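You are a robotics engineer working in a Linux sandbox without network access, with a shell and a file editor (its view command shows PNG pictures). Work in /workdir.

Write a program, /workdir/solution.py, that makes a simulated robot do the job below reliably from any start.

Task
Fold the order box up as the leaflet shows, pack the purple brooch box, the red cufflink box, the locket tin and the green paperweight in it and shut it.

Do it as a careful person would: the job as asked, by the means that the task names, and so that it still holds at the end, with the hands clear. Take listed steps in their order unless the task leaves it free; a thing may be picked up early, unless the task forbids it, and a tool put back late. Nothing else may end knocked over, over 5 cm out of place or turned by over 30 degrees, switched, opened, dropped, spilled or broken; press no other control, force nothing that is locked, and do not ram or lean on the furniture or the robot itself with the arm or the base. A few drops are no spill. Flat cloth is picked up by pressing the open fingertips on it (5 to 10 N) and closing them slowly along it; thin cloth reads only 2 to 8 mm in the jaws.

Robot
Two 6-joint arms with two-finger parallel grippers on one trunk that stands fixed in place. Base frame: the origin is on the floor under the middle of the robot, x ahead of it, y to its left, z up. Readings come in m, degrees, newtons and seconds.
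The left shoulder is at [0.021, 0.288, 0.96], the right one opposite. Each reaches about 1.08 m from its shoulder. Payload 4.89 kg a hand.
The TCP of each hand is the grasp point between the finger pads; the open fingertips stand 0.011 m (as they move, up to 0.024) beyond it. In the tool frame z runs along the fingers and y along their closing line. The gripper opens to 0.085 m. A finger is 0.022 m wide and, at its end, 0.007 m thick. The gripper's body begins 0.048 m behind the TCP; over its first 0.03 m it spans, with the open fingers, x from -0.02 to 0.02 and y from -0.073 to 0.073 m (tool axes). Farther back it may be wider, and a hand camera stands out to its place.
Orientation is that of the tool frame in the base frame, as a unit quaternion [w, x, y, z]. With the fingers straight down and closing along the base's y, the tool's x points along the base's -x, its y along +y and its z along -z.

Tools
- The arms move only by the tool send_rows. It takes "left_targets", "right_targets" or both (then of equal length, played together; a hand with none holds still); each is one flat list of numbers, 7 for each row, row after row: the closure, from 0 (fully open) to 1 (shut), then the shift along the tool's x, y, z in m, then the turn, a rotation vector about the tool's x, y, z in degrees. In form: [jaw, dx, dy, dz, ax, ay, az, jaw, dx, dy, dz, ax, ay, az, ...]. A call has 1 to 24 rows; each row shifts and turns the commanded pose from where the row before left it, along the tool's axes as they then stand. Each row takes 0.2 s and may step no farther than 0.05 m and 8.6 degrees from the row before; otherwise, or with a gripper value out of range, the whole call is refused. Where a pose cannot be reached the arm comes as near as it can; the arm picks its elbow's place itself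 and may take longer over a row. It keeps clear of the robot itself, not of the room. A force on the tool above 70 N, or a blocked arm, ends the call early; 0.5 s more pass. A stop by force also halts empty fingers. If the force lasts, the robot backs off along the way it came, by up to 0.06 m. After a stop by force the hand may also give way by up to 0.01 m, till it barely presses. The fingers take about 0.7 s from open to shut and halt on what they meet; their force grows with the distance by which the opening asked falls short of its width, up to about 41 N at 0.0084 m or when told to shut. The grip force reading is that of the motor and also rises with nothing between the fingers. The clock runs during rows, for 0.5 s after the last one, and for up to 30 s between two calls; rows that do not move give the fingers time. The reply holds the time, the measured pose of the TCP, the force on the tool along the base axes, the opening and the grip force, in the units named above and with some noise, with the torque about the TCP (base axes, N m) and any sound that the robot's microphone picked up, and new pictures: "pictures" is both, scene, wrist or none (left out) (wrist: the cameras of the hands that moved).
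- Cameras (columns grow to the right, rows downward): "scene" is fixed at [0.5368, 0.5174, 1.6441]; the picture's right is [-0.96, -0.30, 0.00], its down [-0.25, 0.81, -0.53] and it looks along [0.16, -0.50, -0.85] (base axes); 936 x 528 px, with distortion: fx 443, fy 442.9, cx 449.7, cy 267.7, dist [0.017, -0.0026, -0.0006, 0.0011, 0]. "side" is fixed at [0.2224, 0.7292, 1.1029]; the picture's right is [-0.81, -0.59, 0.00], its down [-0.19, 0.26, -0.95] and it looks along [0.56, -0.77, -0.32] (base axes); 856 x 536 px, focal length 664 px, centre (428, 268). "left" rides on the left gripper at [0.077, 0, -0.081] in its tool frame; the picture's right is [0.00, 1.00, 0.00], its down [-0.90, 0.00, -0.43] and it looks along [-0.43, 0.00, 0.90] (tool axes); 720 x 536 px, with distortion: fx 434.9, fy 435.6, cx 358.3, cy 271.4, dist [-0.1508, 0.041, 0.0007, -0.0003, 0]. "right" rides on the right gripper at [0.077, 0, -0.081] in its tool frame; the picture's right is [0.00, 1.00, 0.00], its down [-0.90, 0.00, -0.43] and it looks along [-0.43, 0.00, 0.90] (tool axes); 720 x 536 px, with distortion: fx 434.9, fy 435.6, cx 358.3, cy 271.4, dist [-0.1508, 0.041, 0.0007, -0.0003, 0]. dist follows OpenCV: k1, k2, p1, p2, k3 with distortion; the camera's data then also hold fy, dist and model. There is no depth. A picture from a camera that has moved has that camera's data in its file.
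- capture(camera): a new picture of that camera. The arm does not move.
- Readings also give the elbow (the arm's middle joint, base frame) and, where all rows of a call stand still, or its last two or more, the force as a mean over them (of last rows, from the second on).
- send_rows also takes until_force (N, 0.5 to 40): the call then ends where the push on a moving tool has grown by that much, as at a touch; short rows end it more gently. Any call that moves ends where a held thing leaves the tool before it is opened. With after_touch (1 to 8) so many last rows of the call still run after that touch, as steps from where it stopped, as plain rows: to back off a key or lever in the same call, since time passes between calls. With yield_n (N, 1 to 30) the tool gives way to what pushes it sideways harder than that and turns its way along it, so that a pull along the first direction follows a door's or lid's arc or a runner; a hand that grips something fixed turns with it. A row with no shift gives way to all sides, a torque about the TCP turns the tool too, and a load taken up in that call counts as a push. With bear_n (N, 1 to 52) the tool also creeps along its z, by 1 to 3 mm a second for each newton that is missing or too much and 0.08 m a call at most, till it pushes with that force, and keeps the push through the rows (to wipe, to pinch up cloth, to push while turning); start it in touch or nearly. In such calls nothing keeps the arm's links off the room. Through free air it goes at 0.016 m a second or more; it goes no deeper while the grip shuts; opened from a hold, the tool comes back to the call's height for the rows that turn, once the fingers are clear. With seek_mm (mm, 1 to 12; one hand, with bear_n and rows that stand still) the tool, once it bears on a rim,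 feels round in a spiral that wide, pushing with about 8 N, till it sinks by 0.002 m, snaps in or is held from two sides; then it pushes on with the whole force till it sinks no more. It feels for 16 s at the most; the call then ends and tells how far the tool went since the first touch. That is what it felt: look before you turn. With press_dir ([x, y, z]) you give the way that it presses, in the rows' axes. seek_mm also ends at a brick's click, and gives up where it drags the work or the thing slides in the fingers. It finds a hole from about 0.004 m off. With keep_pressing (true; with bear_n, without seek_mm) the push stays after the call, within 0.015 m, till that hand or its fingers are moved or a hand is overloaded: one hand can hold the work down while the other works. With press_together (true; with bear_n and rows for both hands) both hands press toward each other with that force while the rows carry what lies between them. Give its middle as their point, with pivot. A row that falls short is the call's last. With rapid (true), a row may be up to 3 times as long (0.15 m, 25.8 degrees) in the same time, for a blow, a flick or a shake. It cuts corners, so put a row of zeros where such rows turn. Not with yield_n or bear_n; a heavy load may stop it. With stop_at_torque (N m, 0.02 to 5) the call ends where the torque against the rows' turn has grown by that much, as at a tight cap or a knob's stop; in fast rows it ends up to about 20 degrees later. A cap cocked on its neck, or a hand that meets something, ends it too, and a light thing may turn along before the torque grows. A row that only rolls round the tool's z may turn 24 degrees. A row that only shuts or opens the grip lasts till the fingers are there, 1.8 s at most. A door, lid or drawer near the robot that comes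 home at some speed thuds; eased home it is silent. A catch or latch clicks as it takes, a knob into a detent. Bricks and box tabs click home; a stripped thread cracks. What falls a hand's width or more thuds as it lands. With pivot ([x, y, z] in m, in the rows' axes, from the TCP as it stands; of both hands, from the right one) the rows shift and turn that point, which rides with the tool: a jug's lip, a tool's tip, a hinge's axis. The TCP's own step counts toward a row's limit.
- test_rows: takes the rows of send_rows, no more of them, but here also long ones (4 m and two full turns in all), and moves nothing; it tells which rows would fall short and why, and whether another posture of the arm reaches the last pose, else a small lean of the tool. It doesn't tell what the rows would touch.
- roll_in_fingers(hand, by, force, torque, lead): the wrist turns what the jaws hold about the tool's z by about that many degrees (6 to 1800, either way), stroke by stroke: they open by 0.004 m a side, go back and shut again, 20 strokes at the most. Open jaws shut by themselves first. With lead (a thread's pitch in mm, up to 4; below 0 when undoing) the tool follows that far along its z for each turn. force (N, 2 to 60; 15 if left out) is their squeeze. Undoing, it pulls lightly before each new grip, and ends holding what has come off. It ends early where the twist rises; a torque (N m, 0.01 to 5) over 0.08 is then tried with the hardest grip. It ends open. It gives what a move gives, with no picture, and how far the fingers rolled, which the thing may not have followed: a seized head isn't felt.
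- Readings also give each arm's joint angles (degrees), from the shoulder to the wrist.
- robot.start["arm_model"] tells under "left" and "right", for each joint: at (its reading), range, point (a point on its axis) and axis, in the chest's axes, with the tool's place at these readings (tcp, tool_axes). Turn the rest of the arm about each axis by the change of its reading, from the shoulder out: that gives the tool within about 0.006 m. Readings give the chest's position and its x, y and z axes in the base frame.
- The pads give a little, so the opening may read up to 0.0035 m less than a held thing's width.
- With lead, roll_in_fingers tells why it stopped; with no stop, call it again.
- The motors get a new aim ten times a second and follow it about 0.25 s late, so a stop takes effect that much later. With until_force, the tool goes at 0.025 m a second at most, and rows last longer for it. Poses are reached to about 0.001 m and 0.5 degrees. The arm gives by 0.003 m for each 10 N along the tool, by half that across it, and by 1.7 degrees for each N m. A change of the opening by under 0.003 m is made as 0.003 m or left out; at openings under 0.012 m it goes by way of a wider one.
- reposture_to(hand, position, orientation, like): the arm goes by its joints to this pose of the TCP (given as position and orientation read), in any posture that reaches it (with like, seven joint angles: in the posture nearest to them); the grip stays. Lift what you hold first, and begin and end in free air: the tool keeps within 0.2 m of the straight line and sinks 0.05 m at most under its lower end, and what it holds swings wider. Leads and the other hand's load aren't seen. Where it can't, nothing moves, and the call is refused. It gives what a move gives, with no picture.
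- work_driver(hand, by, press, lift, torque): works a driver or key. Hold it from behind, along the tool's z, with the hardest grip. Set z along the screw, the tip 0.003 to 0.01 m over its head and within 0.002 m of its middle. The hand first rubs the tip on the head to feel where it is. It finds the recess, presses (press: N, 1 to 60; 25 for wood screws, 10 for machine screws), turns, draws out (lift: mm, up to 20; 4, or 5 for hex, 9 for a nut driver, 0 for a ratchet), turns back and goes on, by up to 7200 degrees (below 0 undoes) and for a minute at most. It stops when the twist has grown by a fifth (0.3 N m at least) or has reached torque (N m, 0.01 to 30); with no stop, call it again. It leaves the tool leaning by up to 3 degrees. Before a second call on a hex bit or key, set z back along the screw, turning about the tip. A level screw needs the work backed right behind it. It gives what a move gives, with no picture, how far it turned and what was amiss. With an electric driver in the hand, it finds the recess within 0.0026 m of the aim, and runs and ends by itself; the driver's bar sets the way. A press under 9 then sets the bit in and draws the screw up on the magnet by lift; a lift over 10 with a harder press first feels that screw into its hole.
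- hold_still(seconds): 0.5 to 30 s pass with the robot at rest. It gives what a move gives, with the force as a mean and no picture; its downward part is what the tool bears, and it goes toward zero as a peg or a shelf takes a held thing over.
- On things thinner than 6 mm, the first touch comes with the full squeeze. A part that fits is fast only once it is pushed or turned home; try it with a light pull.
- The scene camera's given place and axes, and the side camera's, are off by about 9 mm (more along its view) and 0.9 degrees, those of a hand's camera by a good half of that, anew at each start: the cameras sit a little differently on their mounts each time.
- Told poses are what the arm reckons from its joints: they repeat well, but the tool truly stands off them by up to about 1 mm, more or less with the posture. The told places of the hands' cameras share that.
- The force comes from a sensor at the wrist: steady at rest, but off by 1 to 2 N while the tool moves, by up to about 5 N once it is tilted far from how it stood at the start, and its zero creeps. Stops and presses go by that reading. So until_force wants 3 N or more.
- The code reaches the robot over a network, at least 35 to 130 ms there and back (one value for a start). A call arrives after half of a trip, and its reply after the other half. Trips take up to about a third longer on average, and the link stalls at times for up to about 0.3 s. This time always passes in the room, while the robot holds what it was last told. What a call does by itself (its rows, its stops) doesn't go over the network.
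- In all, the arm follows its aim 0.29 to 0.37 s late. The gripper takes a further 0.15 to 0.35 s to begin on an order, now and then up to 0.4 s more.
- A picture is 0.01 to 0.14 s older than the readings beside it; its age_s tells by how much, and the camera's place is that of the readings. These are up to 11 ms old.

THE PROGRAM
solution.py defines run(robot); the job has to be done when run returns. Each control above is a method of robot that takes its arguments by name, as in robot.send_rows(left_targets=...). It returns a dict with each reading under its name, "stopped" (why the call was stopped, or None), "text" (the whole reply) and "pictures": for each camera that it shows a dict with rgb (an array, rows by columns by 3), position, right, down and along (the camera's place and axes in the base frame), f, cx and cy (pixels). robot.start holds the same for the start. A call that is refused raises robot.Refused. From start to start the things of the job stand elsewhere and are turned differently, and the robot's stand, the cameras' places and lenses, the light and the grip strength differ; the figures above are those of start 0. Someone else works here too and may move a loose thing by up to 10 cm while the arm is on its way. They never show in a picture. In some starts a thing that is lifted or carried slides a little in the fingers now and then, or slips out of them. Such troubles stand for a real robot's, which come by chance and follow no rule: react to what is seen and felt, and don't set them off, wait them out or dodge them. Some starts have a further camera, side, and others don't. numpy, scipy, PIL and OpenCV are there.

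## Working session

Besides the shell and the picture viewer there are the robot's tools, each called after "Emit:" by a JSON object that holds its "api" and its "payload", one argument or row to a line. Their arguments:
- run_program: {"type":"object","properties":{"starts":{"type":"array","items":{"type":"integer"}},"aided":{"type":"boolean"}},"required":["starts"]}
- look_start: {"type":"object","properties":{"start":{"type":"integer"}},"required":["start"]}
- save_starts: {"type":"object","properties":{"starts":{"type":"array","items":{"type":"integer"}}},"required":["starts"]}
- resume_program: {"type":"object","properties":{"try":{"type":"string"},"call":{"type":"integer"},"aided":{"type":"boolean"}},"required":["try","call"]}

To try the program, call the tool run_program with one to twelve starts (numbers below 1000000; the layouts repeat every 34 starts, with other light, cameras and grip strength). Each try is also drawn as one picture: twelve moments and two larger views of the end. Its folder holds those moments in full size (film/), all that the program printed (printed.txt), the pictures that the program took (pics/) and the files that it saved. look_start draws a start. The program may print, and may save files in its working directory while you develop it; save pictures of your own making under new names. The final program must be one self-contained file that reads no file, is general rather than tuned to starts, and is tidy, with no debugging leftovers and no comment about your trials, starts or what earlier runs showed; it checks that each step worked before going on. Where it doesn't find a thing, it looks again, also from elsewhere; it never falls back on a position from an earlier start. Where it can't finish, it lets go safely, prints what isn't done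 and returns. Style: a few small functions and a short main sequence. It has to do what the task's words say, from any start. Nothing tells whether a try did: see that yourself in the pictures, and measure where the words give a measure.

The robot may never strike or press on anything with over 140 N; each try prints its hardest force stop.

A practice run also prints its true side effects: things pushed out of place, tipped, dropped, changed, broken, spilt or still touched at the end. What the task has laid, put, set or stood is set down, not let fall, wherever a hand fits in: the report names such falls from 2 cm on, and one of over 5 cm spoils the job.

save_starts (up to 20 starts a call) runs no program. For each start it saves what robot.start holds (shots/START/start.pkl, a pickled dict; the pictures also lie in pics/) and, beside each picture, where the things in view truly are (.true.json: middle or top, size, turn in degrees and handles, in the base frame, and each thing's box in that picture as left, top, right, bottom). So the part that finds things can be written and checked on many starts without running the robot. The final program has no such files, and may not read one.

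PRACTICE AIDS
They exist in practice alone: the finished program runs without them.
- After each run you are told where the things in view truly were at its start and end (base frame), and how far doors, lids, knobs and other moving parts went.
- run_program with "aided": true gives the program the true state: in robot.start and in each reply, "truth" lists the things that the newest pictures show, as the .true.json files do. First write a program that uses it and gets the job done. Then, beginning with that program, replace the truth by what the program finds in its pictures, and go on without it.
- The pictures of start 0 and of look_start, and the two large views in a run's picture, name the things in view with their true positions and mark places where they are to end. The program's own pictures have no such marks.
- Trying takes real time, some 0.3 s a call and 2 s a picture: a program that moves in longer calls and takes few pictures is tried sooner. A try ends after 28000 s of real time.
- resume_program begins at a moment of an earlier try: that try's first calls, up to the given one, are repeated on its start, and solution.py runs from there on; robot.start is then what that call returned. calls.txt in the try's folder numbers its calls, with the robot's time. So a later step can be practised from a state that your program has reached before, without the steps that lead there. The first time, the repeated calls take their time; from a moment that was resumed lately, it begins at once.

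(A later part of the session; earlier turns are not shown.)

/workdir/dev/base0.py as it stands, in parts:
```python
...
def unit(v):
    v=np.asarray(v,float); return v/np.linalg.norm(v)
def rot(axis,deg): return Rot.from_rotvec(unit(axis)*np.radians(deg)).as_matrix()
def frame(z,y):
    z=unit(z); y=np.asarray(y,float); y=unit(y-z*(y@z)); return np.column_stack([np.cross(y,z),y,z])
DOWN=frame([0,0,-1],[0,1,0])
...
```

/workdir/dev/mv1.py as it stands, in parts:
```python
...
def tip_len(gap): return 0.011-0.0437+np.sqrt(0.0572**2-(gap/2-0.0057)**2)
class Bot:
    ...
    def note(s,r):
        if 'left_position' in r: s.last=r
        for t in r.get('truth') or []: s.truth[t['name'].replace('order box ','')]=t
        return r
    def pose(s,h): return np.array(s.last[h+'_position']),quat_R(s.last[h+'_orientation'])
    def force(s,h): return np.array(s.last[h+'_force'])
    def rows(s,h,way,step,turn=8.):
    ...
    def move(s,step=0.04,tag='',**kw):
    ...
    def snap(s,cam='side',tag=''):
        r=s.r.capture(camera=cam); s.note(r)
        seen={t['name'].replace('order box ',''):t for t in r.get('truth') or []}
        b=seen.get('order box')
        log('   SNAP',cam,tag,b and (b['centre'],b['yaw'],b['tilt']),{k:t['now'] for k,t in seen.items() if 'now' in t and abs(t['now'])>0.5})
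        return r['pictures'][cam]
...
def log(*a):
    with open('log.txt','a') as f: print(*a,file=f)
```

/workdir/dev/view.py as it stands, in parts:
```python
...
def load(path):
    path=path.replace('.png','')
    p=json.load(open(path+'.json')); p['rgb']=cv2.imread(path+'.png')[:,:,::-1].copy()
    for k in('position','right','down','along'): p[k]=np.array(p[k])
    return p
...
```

```bash
cd /workdir/dev; cat > ex4.py <<'E'
def run(robot):
    b=Bot(robot)
    c=np.array([0.765,0.091,0.74]); B=rot(Z,8.2)
    W=lambda u,v,z: c+B@np.array([u,v,z])/1000
    T=tip_len(0)
    Rr=frame(B@[0,0.57,-0.82],B@[-1,0,0]); Th=tip_len(0.05)
    b.move(right=[(W(0,0,120)-Rr[:,2]*Th,Rr,1-50/85),(W(0,0,13)-Rr[:,2]*Th,Rr)],left=[([0.55,0.25,0.9],DOWN,1.)])
    b.move(right=[b.cmd['right']]*8,bear_n=35,keep_pressing=True,press_dir=list(Rr.T@-Z))
    Rl=frame(B@[0,0,-1],B@[0,1,0])
    P=lambda u,z,v=20,R=Rl:(W(u,v,z)-R[:,2]*T+R[:,0]*0.011,R)
    b.move(left=[P(-165,60),P(-150,-15)])
    b.move(left=[P(-135,-15)],until_force=4,step=0.002)
    u0=(B.T@(b.cmd['left'][0]-c))[0]*1000+11; log('u0',u0)
    for d in (2,4):
        b.move(left=[P(u0+d,-15)]*2)
        b.move(left=[P(u0+d,-11)]*3);b.snap()
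        b.move(left=[P(u0+d,-7)]*3);b.snap()
        b.move(left=[P(u0+d,-3)]*3);b.snap()
        b.move(left=[P(u0-5,-3),P(u0-5,-15)]);b.snap(tag='free')
    R2=frame(B@[0.6,0,-0.8],B@[0,1,0])
    b.move(left=[P(-165,-10,R=R2),P(-133,-10,R=R2)])
    b.move(left=[P(-133,5,R=R2),P(-125,15,R=R2),P(-115,20,R=R2),P(-108,24,R=R2)],step=0.005);b.snap(tag='in')
    b.move(left=[P(-125,15,R=R2)]*2,step=0.01);b.snap(tag='out')
    R2=frame(B@[0.6,0,-0.8],B@[0,1,0])
    for u,z in((-96.5,36),(-86,36),(-76,33),(-66,25),(-62,15)):
        b.move(left=[P(-110,22,R=R2)]+[P(u,z,R=R2)]*3,step=0.01);b.snap(tag='in'); b.move(left=[P(-100,30,R=R2),P(-120,20,R=R2),P(-135,15,R=R2)],step=0.01);b.snap(tag='out')
    robot.hold_still(seconds=15);b.snap()
E
cat base0.py mv1.py ex4.py > ../solution.py
```

```text
(no output)
```

Emit:
{"api": "run_program", "payload": {
  "starts": [0],
  "aided": true
}}

```text
start 0: the program ran to its end; ended at 74 s after 49 calls; force stops 0; side effects: order box is still touched; picture: runs/007_start0/film.png
truly, at the start (base frame, m): order box middle [0.765, 0.091, 0.741], turned 8.0 degrees; purple brooch box middle [0.797, -0.194, 0.762], turned -19.0 degrees; order box inside top [0.765, 0.092, 0.743], turned 8.0 degrees; red cufflink box middle [0.844, -0.312, 0.762], turned -29.0 degrees; locket tin middle [0.88, -0.229, 0.761], turned -23.0 degrees; green paperweight middle [0.762, -0.276, 0.762], turned -23.0 degrees; order box left back ear middle [0.631, 0.183, 0.741], turned to 0.0 degrees (shut 90.0, open 0.0); order box left side middle [0.647, 0.074, 0.741], turned to 0.0 degrees (shut 90.0, open 0.0); order box left lid wing middle [0.625, 0.293, 0.741], turned to 0.0 degrees (shut 90.0, open 0.0); order box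 back wall middle [0.749, 0.201, 0.741], turned to -0.0 degrees (shut 90.0, open 0.0); order box left front ear middle [0.663, -0.038, 0.741], turned to -0.0 degrees (shut 90.0, open 0.0); order box lid middle [0.734, 0.306, 0.741], turned to 0.0 degrees (shut 90.0, open 0.0); order box front wall middle [0.781, -0.019, 0.741], turned to -0.0 degrees (shut 90.0, open 0.0); order box wall top middle [0.785, -0.047, 0.741], turned to -0.0 degrees (shut 90.0, open 0.0); order box inner wall middle [0.789, -0.074, 0.741], turned to -0.0 degrees (shut 90.0, open 0.0); order box right back ear middle [0.867, 0.217, 0.741], turned to 0.0 degrees (shut 90.0, open 0.0)
truly, at the end (base frame, m): order box middle [0.771, 0.091, 0.741], turned 8.0 degrees; purple brooch box middle [0.797, -0.194, 0.762], turned -19.0 degrees; order box inside top [0.771, 0.093, 0.743], turned 8.0 degrees; red cufflink box middle [0.844, -0.312, 0.762], turned -29.0 degrees; locket tin middle [0.88, -0.229, 0.761], turned -23.0 degrees; order box left side middle [0.673, 0.078, 0.766], turned to 78.7 degrees (shut 90.0, open 0.0); order box front wall middle [0.787, -0.019, 0.742], turned to 0.2 degrees (shut 90.0, open 0.0); order box left back ear middle [0.656, 0.187, 0.765], turned to -3.6 degrees (shut 90.0, open 0.0); order box right side middle [0.89, 0.107, 0.742], turned to 0.1 degrees (shut 90.0, open 0.0); order box back wall middle [0.756, 0.202, 0.742], turned to 0.2 degrees (shut 90.0, open 0.0); order box wall top middle [0.79, -0.047, 0.742], turned to -0.1 degrees (shut 90.0, open 0.0); order box left front ear middle [0.686, -0.034, 0.765], turned to -3.6 degrees (shut 90.0, open 0.0); order box inner wall middle [0.794, -0.074, 0.742], turned to -0.0 degrees (shut 90.0, open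 0.0); order box right front ear middle [0.905, -0.004, 0.742], turned to 0.2 degrees (shut 90.0, open 0.0); order box right back ear middle [0.874, 0.217, 0.742], turned to 0.1 degrees (shut 90.0, open 0.0); order box left lid wing middle [0.634, 0.295, 0.742], turned to 0.0 degrees (shut 90.0, open 0.0)
truly, parts that move: order box left back ear turns from 90 (shut) to 0 (open) degrees: 0 at the start, -17.2 to 0.1 on the way, -3.6 at the end; order box left side turns from 90 (shut) to 0 (open) degrees: 0 at the start, 0 to 142.5 on the way, 78.7 at the end; order box left lid wing turns from 90 (shut) to 0 (open) degrees: 0 at the start, 0 to 0 on the way, 0 at the end; order box back wall turns from 90 (shut) to 0 (open) degrees: -0 at the start, -0 to 0.2 on the way, 0.2 at the end; order box left front ear turns from 90 (shut) to 0 (open) degrees: -0 at the start, -17.3 to -0 on the way, -3.6 at the end; order box lid turns from 90 (shut) to 0 (open) degrees: 0 at the start, 0 to 0 on the way, 0 at the end; order box front wall turns from 90 (shut) to 0 (open) degrees: -0 at the start, -0 to 0.2 on the way, 0.2 at the end; order box wall top turns from 90 (shut) to 0 (open) degrees: -0 at the start, -0.1 to -0 on the way, -0.1 at the end
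```

```bash
cd /workdir/runs; d=$(ls -d * | tail -1); cat $d/log.txt
```

```text
   4.2  left p [549.7 249.7 900. ] err [-0.3 -0.3  0. ] ang 0.3 F [ 0.2 -0.4  0. ] gap 0.0  
   4.2  right p [767.5  79.  770.6] err [ 0.8 -0.1  0.2] ang 0.2 F [ 2.3 -0.8 -1.7] gap 0.0504  
   6.6  right p [768.2  79.4 765.5] err [ 1.5  0.3 -4.9] ang 0.8 F [-3.6 -1.5 34.4] gap 0.0528  
   9.8  left p [602.5  88.2 749.6] err [-0.3  0.4  0.4] ang 0.2 F [ 0.2 -0.2  0.4] gap 0.0  
  11.6  left p [609.3  88.7 749.3] err [-8.3 -1.3  0.1] ang 0.2 F [-1.4 -0.5  1.2] gap 0.0 stopped in row 6 (left hand): the force on the tool changed  
u0 -143.43620569986547
  12.7  left p [609.4  88.7 749.4] err [-1.9 -0.4  0.2] ang 0.2 F [-6.6 -2.1  2.3] gap 0.0  
  14.1  left p [609.4  89.1 752.1] err [-1.9  0.  -1.1] ang 0.2 F [-3.  -1.4 -1.6] gap 0.0  
   SNAP side  ([0.765, 0.091, 0.741], 8.0, 0) {'left side': 3.0}
  15.6  left p [609.6  89.1 756.3] err [-1.7  0.  -0.9] ang 0.2 F [-3.6  0.1 -1.9] gap 0.0  
   SNAP side  ([0.765, 0.091, 0.741], 8.0, 0) {'left side': 5.5}
  17.1  left p [610.   89.5 760.1] err [-1.3  0.4 -1.1] ang 0.2 F [-3. -1. -2.] gap 0.0  
   SNAP side  ([0.765, 0.091, 0.741], 8.0, 0) {'left side': 7.2}
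  18.4  left p [604.4  88.2 749.3] err [0.1 0.1 0.1] ang 0.2 F [0.1 0.  0.3] gap 0.0  
   SNAP side free ([0.765, 0.091, 0.741], 8.0, 0) {'left side': 0.9}
  19.6  left p [609.8  89.1 748.3] err [-3.4 -0.2 -0.9] ang 0.4 F [-8.6 -2.2  0. ] gap 0.0  
  21.0  left p [610.   89.  751.4] err [-3.2 -0.3 -1.8] ang 0.3 F [-8.2 -0.2 -1.4] gap 0.0  
   SNAP side  ([0.765, 0.091, 0.741], 8.0, 0) {'left side': 3.8}
  22.5  left p [610.4  89.  754.9] err [-2.8 -0.3 -2.3] ang 0.3 F [-7.7  0.1 -2.2] gap 0.0  
   SNAP side  ([0.766, 0.091, 0.741], 8.0, 0) {'left side': 8.4}
  23.9  left p [610.7  89.  759. ] err [-2.5 -0.3 -2.2] ang 0.2 F [-5.4 -0.3 -3.1] gap 0.0  
   SNAP side  ([0.766, 0.091, 0.741], 8.0, 0) {'left side': 11.6}
  25.2  left p [603.8  88.8 749.1] err [-0.5  0.7 -0.1] ang 0.2 F [ 0.3 -0.1  0.2] gap 0.0  
   SNAP side free ([0.766, 0.091, 0.741], 8.0, 0) {'left side': 1.3}
  27.3  left p [606.   89.1 742.5] err [-1.4  0.6 -0.3] ang 0.4 F [-4.5 -3.2  1. ] gap 0.0  
  30.2  left p [629.5  91.8 775.1] err [-2.7 -0.3 -1.7] ang 0.5 F [-8.1 -3.4 -1.4] gap 0.0  
   SNAP side in ([0.766, 0.091, 0.741], 8.0, 0) {'left side': 54.6}
  31.7  left p [615.3  90.  768. ] err [-0.   0.4  0.2] ang 0.2 F [-0.8 -1.9 -0.2] gap 0.0  
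   SNAP side out ([0.766, 0.091, 0.741], 8.0, 0) {'left side': 35.0}
  33.8  left p [642.2  93.9 787.7] err [-1.3  0.2 -1.1] ang 0.4 F [-4.9 -3.2 -2.4] gap 0.0  
   SNAP side in ([0.766, 0.091, 0.741], 8.0, 0) {'left side': 84.8}
  35.8  left p [605.7  88.7 768. ] err [0.3 0.5 0.2] ang 0.1 F [-0.2 -2.2  0.9] gap 0.0  
   SNAP side out ([0.766, 0.091, 0.741], 8.0, 0) {'left side': 42.0}
  38.3  left p [653.1  94.9 788.1] err [-0.8 -0.3 -0.7] ang 0.4 F [-4.9 -3.2 -0.6] gap 0.0  
   SNAP side in ([0.766, 0.091, 0.741], 8.0, 0) {'left side': 102.6}
  40.6  left p [605.9  88.8 768.2] err [0.5 0.6 0.4] ang 0.1 F [ 0.  -2.1  1. ] gap 0.0  
   SNAP side out ([0.766, 0.091, 0.741], 8.0, 0) {'left side': 51.6}
  43.3  left p [663.1  96.6 785.5] err [-0.7 -0.  -0.3] ang 0.4 F [-4.9 -2.9  0.9] gap 0.0  
   SNAP side in ([0.766, 0.091, 0.741], 8.0, 0) {'left side': 119.1}
  45.7  left p [605.8  88.9 767.8] err [0.4 0.7 0. ] ang 0.1 F [-0.2 -2.2  1.1] gap 0.0  
   SNAP side out ([0.766, 0.091, 0.741], 8.0, 0) {'left side': 60.9}
  48.6  left p [671.6  97.7 779. ] err [-2.1 -0.4  1.2] ang 0.4 F [-7.4 -3.4  3.2] gap 0.0  
   SNAP side in ([0.766, 0.091, 0.741], 8.0, 0) {'left side': 136.4, 'left back ear': -3.5, 'left front ear': -3.5}
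  51.3  left p [606.6  88.5 767.9] err [1.2 0.3 0.1] ang 0.1 F [-0.1 -2.1  1.2] gap 0.0  
   SNAP side out ([0.766, 0.091, 0.741], 8.0, 0) {'left side': 70.9, 'left back ear': -1.0, 'left front ear': -1.0}
  54.8  left p [672.7  97.2 770.8] err [-5.  -1.4  3. ] ang 0.6 F [-16.4  -5.3   8.2] gap 0.0  
   SNAP side in ([0.771, 0.091, 0.741], 8.0, 0) {'left side': 142.5, 'left back ear': -17.2, 'left front ear': -17.3}
  57.7  left p [606.   88.7 768.1] err [0.6 0.5 0.3] ang 0.1 F [-0.3 -1.9  1.4] gap 0.0  
   SNAP side out ([0.771, 0.091, 0.741], 8.0, 0) {'left side': 78.7, 'left back ear': -3.6, 'left front ear': -3.6}
   SNAP side  ([0.771, 0.091, 0.741], 8.0, 0) {'left side': 78.7, 'left back ear': -3.6, 'left front ear': -3.6}
```

```bash
cd /workdir/dev; sed -i "s/    def force(s,h): return np.array(s.last\[h+'_force'\])/    def force(s,h): return np.array(s.last.get(h+'_mean force',s.last[h+'_force']))/" mv1.py; cat > ex5.py <<'E'
def run(robot):
    b=Bot(robot)
    c=np.array([0.765,0.091,0.74]); B=rot(Z,8.2)
    W=lambda u,v,z: c+B@np.array([u,v,z])/1000
    T=tip_len(0)
    Rr=frame(B@[0,0.57,-0.82],B@[-1,0,0]); Th=tip_len(0.05)
    b.move(right=[(W(30,-20,120)-Rr[:,2]*Th,Rr,1-50/85),(W(30,-20,13)-Rr[:,2]*Th,Rr)],left=[([0.55,0.25,0.9],DOWN,1.)])
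    b.move(right=[b.cmd['right']]*8,bear_n=35,keep_pressing=True,press_dir=list(Rr.T@-Z))
    R2=frame(B@[0.5,0,-0.866],B@[0,1,0])
    P=lambda u,z,v=30,R=R2:(W(u,v,z)-R[:,2]*T+R[:,0]*-0.011,R)
    def A(a,r=40):
        a=np.radians(a); return P(-94.7-r*np.cos(a)-1.5*np.sin(a),1.5+r*np.sin(a)-1.5*np.cos(a))
    arc=lambda a0,a1,r=40:[A(a,r) for a in np.linspace(a0,a1,int(abs(a1-a0)/15)+2)[1:]]
    b.move(left=[P(-170,60),P(-165,-15),P(-145,-15),P(-135,-5),A(20)]+arc(20,90));b.snap(tag='in')
    b.move(left=arc(90,30)+[P(-150,20)]);b.snap(tag='out')
    b.move(left=arc(30,90)+arc(90,30)+arc(30,90)+arc(90,30)+[P(-150,20)]);b.snap(tag='out after 2 more')
    b.move(left=arc(30,90)+[A(90)]*4);b.snap(tag='in')
    for k in range(3):
        b.note(robot.hold_still(seconds=5)); log('hold',b.force('left'))
    for a in (80,70,60,50,40):
        b.move(left=[A(a)]*6,tag=str(a))
    b.move(left=[P(-150,20)]*5);b.snap(tag='out after hold')
    for a in (60,75,90,105,120,135):
        b.move(left=[A(a)]*6,tag=str(a))
    b.move(left=arc(135,155));b.snap(tag='in')
    b.move(left=arc(155,50)+[P(-150,25)]);b.snap(tag='out')
    b.move(left=arc(50,170));b.snap(tag='in')
    b.move(left=arc(170,50)+[P(-150,25)]);b.snap(tag='out')
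    b.note(robot.hold_still(seconds=10));b.snap(tag='out later')
E
cat base0.py mv1.py ex5.py > ../solution.py
```

```text
(no output)
```

Emit:
{"api": "run_program", "payload": {
  "starts": [0],
  "aided": true
}}

```text
start 0: the program ran to its end; ended at 82 s after 36 calls; force stops 0; side effects: order box is still touched; picture: runs/008_start0/film.png
truly, at the start (base frame, m): order box middle [0.765, 0.091, 0.741], turned 8.0 degrees; purple brooch box middle [0.797, -0.194, 0.762], turned -19.0 degrees; order box inside top [0.765, 0.092, 0.743], turned 8.0 degrees; red cufflink box middle [0.844, -0.312, 0.762], turned -29.0 degrees; locket tin middle [0.88, -0.229, 0.761], turned -23.0 degrees; green paperweight middle [0.762, -0.276, 0.762], turned -23.0 degrees; order box left back ear middle [0.631, 0.183, 0.741], turned to 0.0 degrees (shut 90.0, open 0.0); order box left side middle [0.647, 0.074, 0.741], turned to 0.0 degrees (shut 90.0, open 0.0); order box left lid wing middle [0.625, 0.293, 0.741], turned to 0.0 degrees (shut 90.0, open 0.0); order box back wall middle [0.749, 0.201, 0.741], turned to -0.0 degrees (shut 90.0, open 0.0); order box left front ear middle [0.663, -0.038, 0.741], turned to -0.0 degrees (shut 90.0, open 0.0); order box lid middle [0.734, 0.306, 0.741], turned to 0.0 degrees (shut 90.0, open 0.0); order box front wall middle [0.781, -0.019, 0.741], turned to -0.0 degrees (shut 90.0, open 0.0); order box wall top middle [0.785, -0.047, 0.741], turned to -0.0 degrees (shut 90.0, open 0.0); order box inner wall middle [0.789, -0.074, 0.741], turned to -0.0 degrees (shut 90.0, open 0.0); order box right back ear middle [0.867, 0.217, 0.741], turned to 0.0 degrees (shut 90.0, open 0.0)
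truly, at the end (base frame, m): order box middle [0.771, 0.091, 0.741], turned 8.0 degrees; purple brooch box middle [0.797, -0.194, 0.762], turned -19.0 degrees; order box inside top [0.771, 0.092, 0.743], turned 8.0 degrees; red cufflink box middle [0.844, -0.312, 0.762], turned -29.0 degrees; locket tin middle [0.88, -0.229, 0.761], turned -23.0 degrees; order box left side middle [0.653, 0.075, 0.741], turned to 0.0 degrees (shut 90.0, open 0.0); order box front wall middle [0.786, -0.02, 0.742], turned to 0.0 degrees (shut 90.0, open 0.0); order box right side middle [0.889, 0.106, 0.742], turned to 0.2 degrees (shut 90.0, open 0.0); order box left back ear middle [0.639, 0.184, 0.742], turned to 1.2 degrees (shut 90.0, open 0.0); order box wall top middle [0.79, -0.047, 0.742], turned to -0.0 degrees (shut 90.0, open 0.0); order box right front ear middle [0.904, -0.005, 0.742], turned to 0.0 degrees (shut 90.0, open 0.0); order box inner wall middle [0.794, -0.075, 0.742], turned to -0.0 degrees (shut 90.0, open 0.0); order box back wall middle [0.757, 0.201, 0.741], turned to 0.1 degrees (shut 90.0, open 0.0); order box left front ear middle [0.668, -0.037, 0.742], turned to 0.9 degrees (shut 90.0, open 0.0); order box right back ear middle [0.875, 0.216, 0.742], turned to 0.2 degrees (shut 90.0, open 0.0); order box left lid wing middle [0.634, 0.295, 0.742], turned to 0.0 degrees (shut 90.0, open 0.0)
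truly, parts that move: order box left back ear turns from 90 (shut) to 0 (open) degrees: 0 at the start, 0 to 1.3 on the way, 1.2 at the end; order box left side turns from 90 (shut) to 0 (open) degrees: 0 at the start, 0 to 0 on the way, 0 at the end; order box left lid wing turns from 90 (shut) to 0 (open) degrees: 0 at the start, 0 to 0 on the way, 0 at the end; order box back wall turns from 90 (shut) to 0 (open) degrees: -0 at the start, -0 to 0.1 on the way, 0.1 at the end; order box left front ear turns from 90 (shut) to 0 (open) degrees: -0 at the start, -0 to 1 on the way, 0.9 at the end; order box lid turns from 90 (shut) to 0 (open) degrees: 0 at the start, 0 to 0 on the way, 0 at the end; order box front wall turns from 90 (shut) to 0 (open) degrees: -0 at the start, -0 to -0 on the way, 0 at the end; order box wall top turns from 90 (shut) to 0 (open) degrees: -0 at the start, -0 to -0 on the way, -0 at the end
```

```bash
cd /workdir/runs; d=$(ls -d * | tail -1); cat $d/log.txt
```

```text
   4.2  left p [549.5 249.8 900.2] err [-0.5 -0.2  0.2] ang 0.3 F [-0.1 -0.2  0.1] gap 0.0  
   4.2  right p [799.7  63.7 770.5] err [0.4 0.2 0.1] ang 0.2 F [ 2.6 -0.3 -1.8] gap 0.0504  
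   6.6  right p [800.7  63.7 765.6] err [ 1.4  0.2 -4.8] ang 0.7 F [-2.15 -1.27 24.25] gap 0.0528  
  11.4  left p [662.7 106.8 808.4] err [-0.2  0.2  0.4] ang 0.3 F [-0.1 -1.5  0.2] gap 0.0  
   SNAP side in ([0.771, 0.09, 0.741], 8.0, 0) {'left back ear': 1.3, 'left front ear': 1.0}
  13.5  left p [610.2  99.1 786.8] err [0.5 0.2 0.3] ang 0.3 F [-0.1 -1.4  0.7] gap 0.0  
   SNAP side out ([0.771, 0.09, 0.741], 8.0, 0) {'left back ear': 1.3, 'left front ear': 1.0}
  18.6  left p [610.   99.  786.7] err [0.3 0.1 0.2] ang 0.3 F [ 0.1 -2.1  0.8] gap 0.0  
   SNAP side out after 2 more ([0.771, 0.09, 0.741], 8.0, 0) {'left back ear': 1.3, 'left front ear': 1.0}
  21.2  left p [663.1 106.9 808.3] err [0.2 0.3 0.3] ang 0.3 F [-0.3  -1.91  0.6 ] gap 0.0  
   SNAP side in ([0.771, 0.09, 0.741], 8.0, 0) {'left back ear': 1.3, 'left front ear': 1.0}
hold [-0.43 -1.89  0.64]
hold [-0.42 -1.9   0.62]
hold [-0.41 -1.89  0.62]
  40.1 80 left p [656.5 105.3 807.6] err [ 0.4 -0.3  0.5] ang 0.3 F [-0.32 -1.44  0.72] gap 0.0  
  42.0 70 left p [650.2 104.7 805.7] err [0.7 0.  0.7] ang 0.3 F [-0.11 -1.63  0.78] gap 0.0  
  44.0 60 left p [643.9 104.2 802.2] err [0.5 0.4 0.3] ang 0.3 F [ 0.08 -1.44  1.19] gap 0.0  
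  46.0 50 left p [638.4 102.8 797.9] err [ 0.6 -0.2  0.3] ang 0.3 F [-0.08 -1.87  0.74] gap 0.0  
  48.0 40 left p [633.7 101.6 792.7] err [ 0.5 -0.7  0.2] ang 0.3 F [-0.1  -1.59  1.03] gap 0.0  
  49.7  left p [609.9  99.  787.2] err [0.2 0.1 0.7] ang 0.3 F [-0.25 -1.66  0.7 ] gap 0.0  
   SNAP side out after hold ([0.771, 0.091, 0.741], 8.0, 0) {'left back ear': 1.2, 'left front ear': 1.0}
  51.8 60 left p [643.6 104.  802.1] err [0.2 0.2 0.2] ang 0.3 F [-0.46 -1.63  0.8 ] gap 0.0  
  53.8 75 left p [652.8 104.9 806.5] err [ 0.  -0.2  0.3] ang 0.3 F [-0.19 -1.66  0.4 ] gap 0.0  
  55.7 90 left p [663.2 106.8 808.1] err [0.3 0.2 0.1] ang 0.3 F [-0.52 -1.66  0.47] gap 0.0  
  57.7 105 left p [673.5 108.1 807.7] err [0.3 0.  0.7] ang 0.3 F [-0.46 -1.52  0.57] gap 0.0  
  59.6 120 left p [682.8 109.4 803.4] err [-0.1 -0.1  0. ] ang 0.3 F [-0.48 -1.87  0.85] gap 0.0  
  61.6 135 left p [691.4 110.5 797.6] err [ 0.  -0.2  0.3] ang 0.3 F [-0.11 -1.68  0.82] gap 0.0  
  62.8  left p [699.8 112.1 786.7] err [0.1 0.2 0.5] ang 0.3 F [-0.7 -1.9  0.8] gap 0.0  
   SNAP side in ([0.771, 0.091, 0.741], 8.0, 0) {'left back ear': 1.2, 'left front ear': 1.0}
  65.5  left p [610.1  99.2 791.3] err [ 0.4  0.3 -0.2] ang 0.4 F [-0.1 -1.6  0.3] gap 0.0  
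   SNAP side out ([0.771, 0.091, 0.741], 8.0, 0) {'left back ear': 1.2, 'left front ear': 0.9}
  68.1  left p [703.9 112.  777.3] err [ 0.7 -0.4  0.9] ang 0.3 F [-0.5 -1.9  0.9] gap 0.0  
   SNAP side in ([0.771, 0.091, 0.741], 8.0, 0) {'left back ear': 1.2, 'left front ear': 0.9}
  71.0  left p [609.9  98.8 791.5] err [ 0.2 -0.1  0. ] ang 0.4 F [-0.5 -1.7  0.3] gap 0.0  
   SNAP side out ([0.771, 0.091, 0.741], 8.0, 0) {'left back ear': 1.2, 'left front ear': 0.9}
   SNAP side out later ([0.771, 0.091, 0.741], 8.0, 0) {'left back ear': 1.2, 'left front ear': 0.9}
```

```bash
cd /workdir/dev; sed -i 's/R\[:,0\]\*-0.011/R[:,0]*0.011/; s/P(-165,-15),P(-145,-15),P(-135,-5),A(20)/P(-165,-10),P(-133,-10),P(-133,5),A(20)/' ex5.py; cat base0.py mv1.py ex5.py > ../solution.py
```

```text
(no output)
```

Emit:
{"api": "run_program", "payload": {
  "starts": [0],
  "aided": true
}}

```text
start 0: the program ran to its end; ended at 83 s after 36 calls; force stops 0; side effects: order box is still touched; picture: runs/009_start0/film.png
truly, at the start (base frame, m): order box middle [0.765, 0.091, 0.741], turned 8.0 degrees; purple brooch box middle [0.797, -0.194, 0.762], turned -19.0 degrees; order box inside top [0.765, 0.092, 0.743], turned 8.0 degrees; red cufflink box middle [0.844, -0.312, 0.762], turned -29.0 degrees; locket tin middle [0.88, -0.229, 0.761], turned -23.0 degrees; green paperweight middle [0.762, -0.276, 0.762], turned -23.0 degrees; order box left back ear middle [0.631, 0.183, 0.741], turned to 0.0 degrees (shut 90.0, open 0.0); order box left side middle [0.647, 0.074, 0.741], turned to 0.0 degrees (shut 90.0, open 0.0); order box left lid wing middle [0.625, 0.293, 0.741], turned to 0.0 degrees (shut 90.0, open 0.0); order box back wall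 middle [0.749, 0.201, 0.741], turned to -0.0 degrees (shut 90.0, open 0.0); order box left front ear middle [0.663, -0.038, 0.741], turned to -0.0 degrees (shut 90.0, open 0.0); order box lid middle [0.734, 0.306, 0.741], turned to 0.0 degrees (shut 90.0, open 0.0); order box front wall middle [0.781, -0.019, 0.741], turned to -0.0 degrees (shut 90.0, open 0.0); order box wall top middle [0.785, -0.047, 0.741], turned to -0.0 degrees (shut 90.0, open 0.0); order box inner wall middle [0.789, -0.074, 0.741], turned to -0.0 degrees (shut 90.0, open 0.0); order box right back ear middle [0.867, 0.217, 0.741], turned to 0.0 degrees (shut 90.0, open 0.0)
truly, at the end (base frame, m): order box middle [0.767, 0.091, 0.741], turned 8.0 degrees; purple brooch box middle [0.797, -0.194, 0.762], turned -19.0 degrees; order box inside top [0.767, 0.092, 0.743], turned 8.0 degrees; red cufflink box middle [0.844, -0.312, 0.762], turned -29.0 degrees; locket tin middle [0.88, -0.229, 0.761], turned -23.0 degrees; order box left side middle [0.67, 0.077, 0.766], turned to 80.8 degrees (shut 90.0, open 0.0); order box front wall middle [0.783, -0.019, 0.742], turned to 0.0 degrees (shut 90.0, open 0.0); order box right side middle [0.885, 0.108, 0.742], turned to 0.1 degrees (shut 90.0, open 0.0); order box left back ear middle [0.646, 0.184, 0.764], turned to -17.6 degrees (shut 90.0, open 0.0); order box wall top middle [0.787, -0.047, 0.742], turned to -0.0 degrees (shut 90.0, open 0.0); order box right front ear middle [0.901, -0.004, 0.742], turned to 0.0 degrees (shut 90.0, open 0.0); order box inner wall middle [0.791, -0.074, 0.742], turned to -0.0 degrees (shut 90.0, open 0.0); order box back wall middle [0.751, 0.201, 0.742], turned to 0.1 degrees (shut 90.0, open 0.0);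 order box left front ear middle [0.677, -0.034, 0.764], turned to -17.6 degrees (shut 90.0, open 0.0); order box right back ear middle [0.869, 0.217, 0.742], turned to 0.1 degrees (shut 90.0, open 0.0); order box left lid wing middle [0.628, 0.294, 0.742], turned to -0.0 degrees (shut 90.0, open 0.0)
truly, parts that move: order box left back ear turns from 90 (shut) to 0 (open) degrees: 0 at the start, -34 to 0 on the way, -17.6 at the end; order box left side turns from 90 (shut) to 0 (open) degrees: 0 at the start, 0 to 149.2 on the way, 80.8 at the end; order box left lid wing turns from 90 (shut) to 0 (open) degrees: 0 at the start, 0 to 0 on the way, -0 at the end; order box back wall turns from 90 (shut) to 0 (open) degrees: -0 at the start, -0 to 0.1 on the way, 0.1 at the end; order box left front ear turns from 90 (shut) to 0 (open) degrees: -0 at the start, -34.1 to -0 on the way, -17.6 at the end; order box lid turns from 90 (shut) to 0 (open) degrees: 0 at the start, 0 to 0 on the way, 0 at the end; order box front wall turns from 90 (shut) to 0 (open) degrees: -0 at the start, -0 to -0 on the way, 0 at the end; order box wall top turns from 90 (shut) to 0 (open) degrees: -0 at the start, -0 to -0 on the way, -0 at the end
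```

```bash
cd /workdir/runs; d=$(ls -d * | tail -1); cat $d/log.txt
```

```text
   4.2  left p [549.6 249.9 900.1] err [-0.4 -0.1  0.1] ang 0.3 F [ 0.2 -0.4  0. ] gap 0.0  
   4.2  right p [799.6  63.6 770.8] err [0.3 0.1 0.4] ang 0.2 F [ 2.2 -0.8 -1.7] gap 0.0504  
   7.4  right p [800.6  63.7 765.5] err [ 1.3  0.2 -4.9] ang 0.8 F [-3.38 -1.45 27.99] gap 0.0528  
  11.2  left p [642.7 103.8 797.2] err [-1.4 -0.1  0.2] ang 0.1 F [-4.3 -0.7  0.8] gap 0.0  
   SNAP side in ([0.766, 0.091, 0.741], 8.0, 0) {'left side': 86.3}
  14.4  left p [590.9  96.6 775.7] err [0.1 0.4 0.2] ang 0.2 F [ 0.  -1.6  0.5] gap 0.0  
   SNAP side out ([0.766, 0.091, 0.741], 8.0, 0) {'left side': 41.8}
  19.5  left p [591.7  96.2 775.5] err [ 0.9 -0.   0. ] ang 0.3 F [ 0.  -1.4  0.5] gap 0.0  
   SNAP side out after 2 more ([0.766, 0.091, 0.741], 8.0, 0) {'left side': 42.2}
  22.2  left p [643.9 104.  796.6] err [-0.2  0.1 -0.4] ang 0.1 F [-4.43 -1.06 -0.67] gap 0.0  
   SNAP side in ([0.766, 0.091, 0.741], 8.0, 0) {'left side': 87.1}
hold [-4.22 -1.07 -0.73]
hold [-3.91 -1.24 -0.78]
hold [-3.66 -1.41 -0.79]
  41.0 80 left p [637.7 103.2 796. ] err [ 0.5  0.3 -0.1] ang 0.2 F [-1.93 -2.41 -0.44] gap 0.0  
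  42.9 70 left p [630.7 102.4 794.3] err [0.1 0.5 0.3] ang 0.2 F [-1.19 -1.72 -0.11] gap 0.0  
  44.9 60 left p [624.8 101.3 790.6] err [ 0.3  0.2 -0.3] ang 0.2 F [-0.72 -1.95  0.48] gap 0.0  
  46.9 50 left p [619.  100.4 786.6] err [ 0.   0.1 -0. ] ang 0.2 F [-0.05 -1.65  1.02] gap 0.0  
  48.9 40 left p [615.3  99.4 781.4] err [ 1.  -0.2 -0.1] ang 0.2 F [-0.24 -1.59  0.91] gap 0.0  
  50.6  left p [591.5  96.9 775.7] err [0.7 0.7 0.2] ang 0.2 F [-0.37 -1.49  0.81] gap 0.0  
   SNAP side out after hold ([0.767, 0.091, 0.741], 8.0, 0) {'left side': 50.3}
  52.7 60 left p [624.6 101.5 791.2] err [0.1 0.4 0.3] ang 0.2 F [-1.18 -1.74  0.25] gap 0.0  
  54.7 75 left p [633.8 102.3 795.1] err [-0.1 -0.1 -0.1] ang 0.2 F [-2.29 -2.61 -0.46] gap 0.0  
  56.6 90 left p [643.1 103.9 797. ] err [-1.  0.  0.] ang 0.1 F [-3.38 -3.28  0.36] gap 0.0  
  58.6 105 left p [654.  105.4 796.6] err [-0.4  0.   0.6] ang 0.2 F [-3.84 -2.44  2.26] gap 0.0  
  60.8 120 left p [664.  106.6 793.7] err [-0.1 -0.2  1.3] ang 0.4 F [-2.96 -2.39  3.68] gap 0.0  
  62.8 135 left p [672.5 108.  788.1] err [-0.   0.   1.8] ang 0.4 F [-2.77 -2.7   3.48] gap 0.0  
  64.0  left p [679.2 109.  780.9] err [-1.6 -0.2  5.7] ang 0.7 F [-11.3  -0.2  12.8] gap 0.0  
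   SNAP side in ([0.767, 0.091, 0.741], 8.0, 0) {'left side': 143.1, 'left back ear': -16.8, 'left front ear': -16.8}
  66.6  left p [591.2  96.  781.1] err [ 0.4 -0.2  0.6] ang 0.4 F [ 0.  -1.9  0.7] gap 0.0  
   SNAP side out ([0.767, 0.091, 0.741], 8.0, 0) {'left side': 75.4, 'left back ear': -5.5, 'left front ear': -5.6}
  69.3  left p [681.2 109.3 777.4] err [-3.1 -0.4 12. ] ang 0.8 F [-15.9   1.2  26.4] gap 0.0  
   SNAP side in ([0.767, 0.091, 0.741], 8.0, 0) {'left side': 149.2, 'left back ear': -34.0, 'left front ear': -34.1}
  72.1  left p [591.3  96.1 781.1] err [ 0.5 -0.1  0.6] ang 0.4 F [-0.1 -1.6  0.4] gap 0.0  
   SNAP side out ([0.767, 0.091, 0.741], 8.0, 0) {'left side': 80.8, 'left back ear': -17.6, 'left front ear': -17.6}
   SNAP side out later ([0.767, 0.091, 0.741], 8.0, 0) {'left side': 80.8, 'left back ear': -17.6, 'left front ear': -17.6}
```

```bash
cd /workdir/dev; cat > kin.py <<'E'
import pickle,sys
sys.path.insert(0,'/workdir/dev')
from base0 import *
S0=pickle.load(open('/workdir/shots/0/start.pkl','rb'))
AM=S0['arm_model']; CH=np.array([0,0,0.96])
J=[0,1,3,4,5,6]
def fk(h,q):
    m=AM[h]; R=np.eye(3); t=np.zeros(3); pts=[]; axs=[]
    for k,j in enumerate(J):
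        p=np.array(m['point'][j]); a=unit(m['axis'][j])
        pts.append(R@p+t+CH); axs.append(R@a)
        Q=Rot.from_rotvec(a*np.radians(q[k]-m['at'][j])).as_matrix()
        t=R@(p-Q@p)+t; R=R@Q
    return R@np.array(m['tcp'])+t+CH,R@np.array(m['tool_axes']).T,np.array(pts),np.array(axs)
def home(h): return np.array([AM[h]['at'][j] for j in J])
def ik(h,p,R,q=None,it=60):
    q=home(h) if q is None else np.array(q,float)
    lo,hi=np.array([AM[h]['range'][j] for j in J]).T
    for i in range(it):
        P,Q,pts,axs=fk(h,q)
        e=np.r_[p-P,0.3*Rot.from_matrix(R@Q.T).as_rotvec()]
        if np.linalg.norm(e)<2e-4: break
        Jm=np.vstack([np.cross(axs,P-pts).T,0.3*axs.T])
        dq=np.degrees(Jm.T@np.linalg.solve(Jm@Jm.T+2e-4*np.eye(6),e)); dq*=min(1,15/np.abs(dq).max())
        q=np.clip(q+dq,lo,hi); q[2]=max(q[2],4)
    return q,np.linalg.norm(e)
if __name__=='__main__':
    print(fk('left',[-6.8,19.6,113.7,133.3,90.2,-6.8])[:2]); print(fk('right',[12.9,55.3,47.0,141.4,98.4,10.2])[0])
    for h in('left','right'):
      for tilt in (0,20,40):
        out=[]
        for y in np.arange(-0.1,0.65,0.1):
            base=np.array([0.06,0.42 if h=='left' else -0.42,0]); best=0
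            R=frame([0,(-1 if h=='left' else 1)*np.sin(np.radians(tilt)),-np.cos(np.radians(tilt))],[0,1,0]); q=None
            for x in np.arange(0.5,1.15,0.01):
                q,e=ik(h,np.array([x,y,0.75])-R[:,2]*0.024,R,q)
                if e<1e-3 and q[2]>15: best=x
                else: break
            out.append('%.1f:%.2f'%(y,best))
        print(h,tilt,*out)
E
python3 kin.py
```

```text
(array([0.59995803, 0.35024738, 0.84952952]), array([[-1.00000076e+00,  1.01500965e-04, -4.19227175e-04],
       [ 9.91325723e-05,  9.99994201e-01,  3.47677422e-03],
       [ 4.19644270e-04,  3.47685904e-03, -9.99994958e-01]]))
[ 0.97477626 -0.10926689  0.99566807]
left 0 -0.1:0.81 0.0:0.87 0.1:0.92 0.2:0.95 0.3:0.97 0.4:0.97 0.5:0.97 0.6:0.96
left 20 -0.1:0.87 0.0:0.91 0.1:0.95 0.2:0.96 0.3:0.97 0.4:0.97 0.5:0.96 0.6:0.93
left 40 -0.1:0.90 0.0:0.94 0.1:0.96 0.2:0.97 0.3:0.97 0.4:0.96 0.5:0.93 0.6:0.90
right 0 -0.1:0.92 0.0:0.87 0.1:0.81 0.2:0.73 0.3:0.62 0.4:0.00 0.5:0.00 0.6:0.00
right 20 -0.1:0.95 0.0:0.91 0.1:0.87 0.2:0.81 0.3:0.72 0.4:0.61 0.5:0.00 0.6:0.00
right 40 -0.1:0.96 0.0:0.94 0.1:0.90 0.2:0.85 0.3:0.78 0.4:0.69 0.5:0.56 0.6:0.00
```

```bash
cd /workdir; cat > dev/geo.py <<'E'
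import json,numpy as np
from scipy.optimize import least_squares
obs=[];names={}
P0=[]
for s in range(34):
    th={}
    for c in ['scene','left','right','side']:
        for t in json.load(open(f'shots/{s}/pics/000_{c}.true.json'))['things']: th[t['name']]=t
    b=th['order box']; P0.append([*b['centre'][:2],np.radians(b['yaw'])])
    for n,t in th.items():
        if n.startswith('order box'):
            for k in('centre','pivot','top'):
                if k in t: obs.append((s,names.setdefault((n,k),len(names)),t[k][:2]))
P0=np.array(P0); S=np.array([o[0] for o in obs]); I=np.array([o[1] for o in obs]); X=np.array([o[2] for o in obs])
def res(x):
    P=x[:102].reshape(34,3); L=x[102:].reshape(-1,2); c,s=np.cos(P[S,2]),np.sin(P[S,2]); l=L[I]
    e=np.c_[P[S,0]+c*l[:,0]-s*l[:,1],P[S,1]+s*l[:,0]+c*l[:,1]]-X
    return np.r_[e.ravel()*1000,L[names[('order box','centre')]]*1e5,(P[:,2]-P0[:,2])*57*0.3]
r=least_squares(res,np.r_[P0.ravel(),np.zeros(2*len(names))])
L=r.x[102:].reshape(-1,2)
for (n,k),i in sorted(names.items()): print(n,k,np.round(L[i]*1000,1),(I==i).sum())
print(np.std(r.fun)); np.save('dev/poses.npy',r.x[:102].reshape(34,3))
E
python3 dev/geo.py
```

```text
order box centre [0. 0.] 34
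order box back wall centre [-1.000e-01  1.113e+02] 31
order box back wall pivot [-0.1 86.7] 31
order box front wall centre [ 1.000e-01 -1.113e+02] 31
order box front wall pivot [ -0.  -86.6] 31
order box inner wall centre [ 1.000e-01 -1.665e+02] 23
order box inner wall pivot [ 1.000e-01 -1.423e+02] 23
order box inside top [-0.   1.7] 34
order box left back ear centre [-119.1  110.6] 34
order box left back ear pivot [-119.9   83.2] 34
order box left front ear centre [-119.1 -112.5] 32
order box left front ear pivot [-119.8  -83.2] 32
order box left lid wing centre [-109.1  220.4] 26
order box left lid wing pivot [-90.1 217.4] 26
order box left side centre [-1.193e+02 -1.000e-01] 34
order box left side pivot [-94.5  -0. ] 34
order box lid centre [-1.000e-01  2.172e+02] 21
order box lid pivot [-1.000e-01  1.356e+02] 21
order box lid flap centre [  0.  318.9] 5
order box lid flap pivot [ -0.3 298.7] 5
order box right back ear centre [118.8 110.7] 9
order box right back ear pivot [119.7  83.2] 9
order box right front ear centre [ 119.1 -112.1] 5
order box right front ear pivot [119.7 -82.9] 5
order box right lid wing centre [108.7 220.5] 3
order box right lid wing pivot [ 89.9 217.3] 3
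order box right side centre [1.191e+02 1.000e-01] 12
order box right side pivot [94.5  0.1] 12
order box wall top centre [  -0.  -139.1] 27
order box wall top pivot [   0.  -135.5] 27
0.26984294517812996
```

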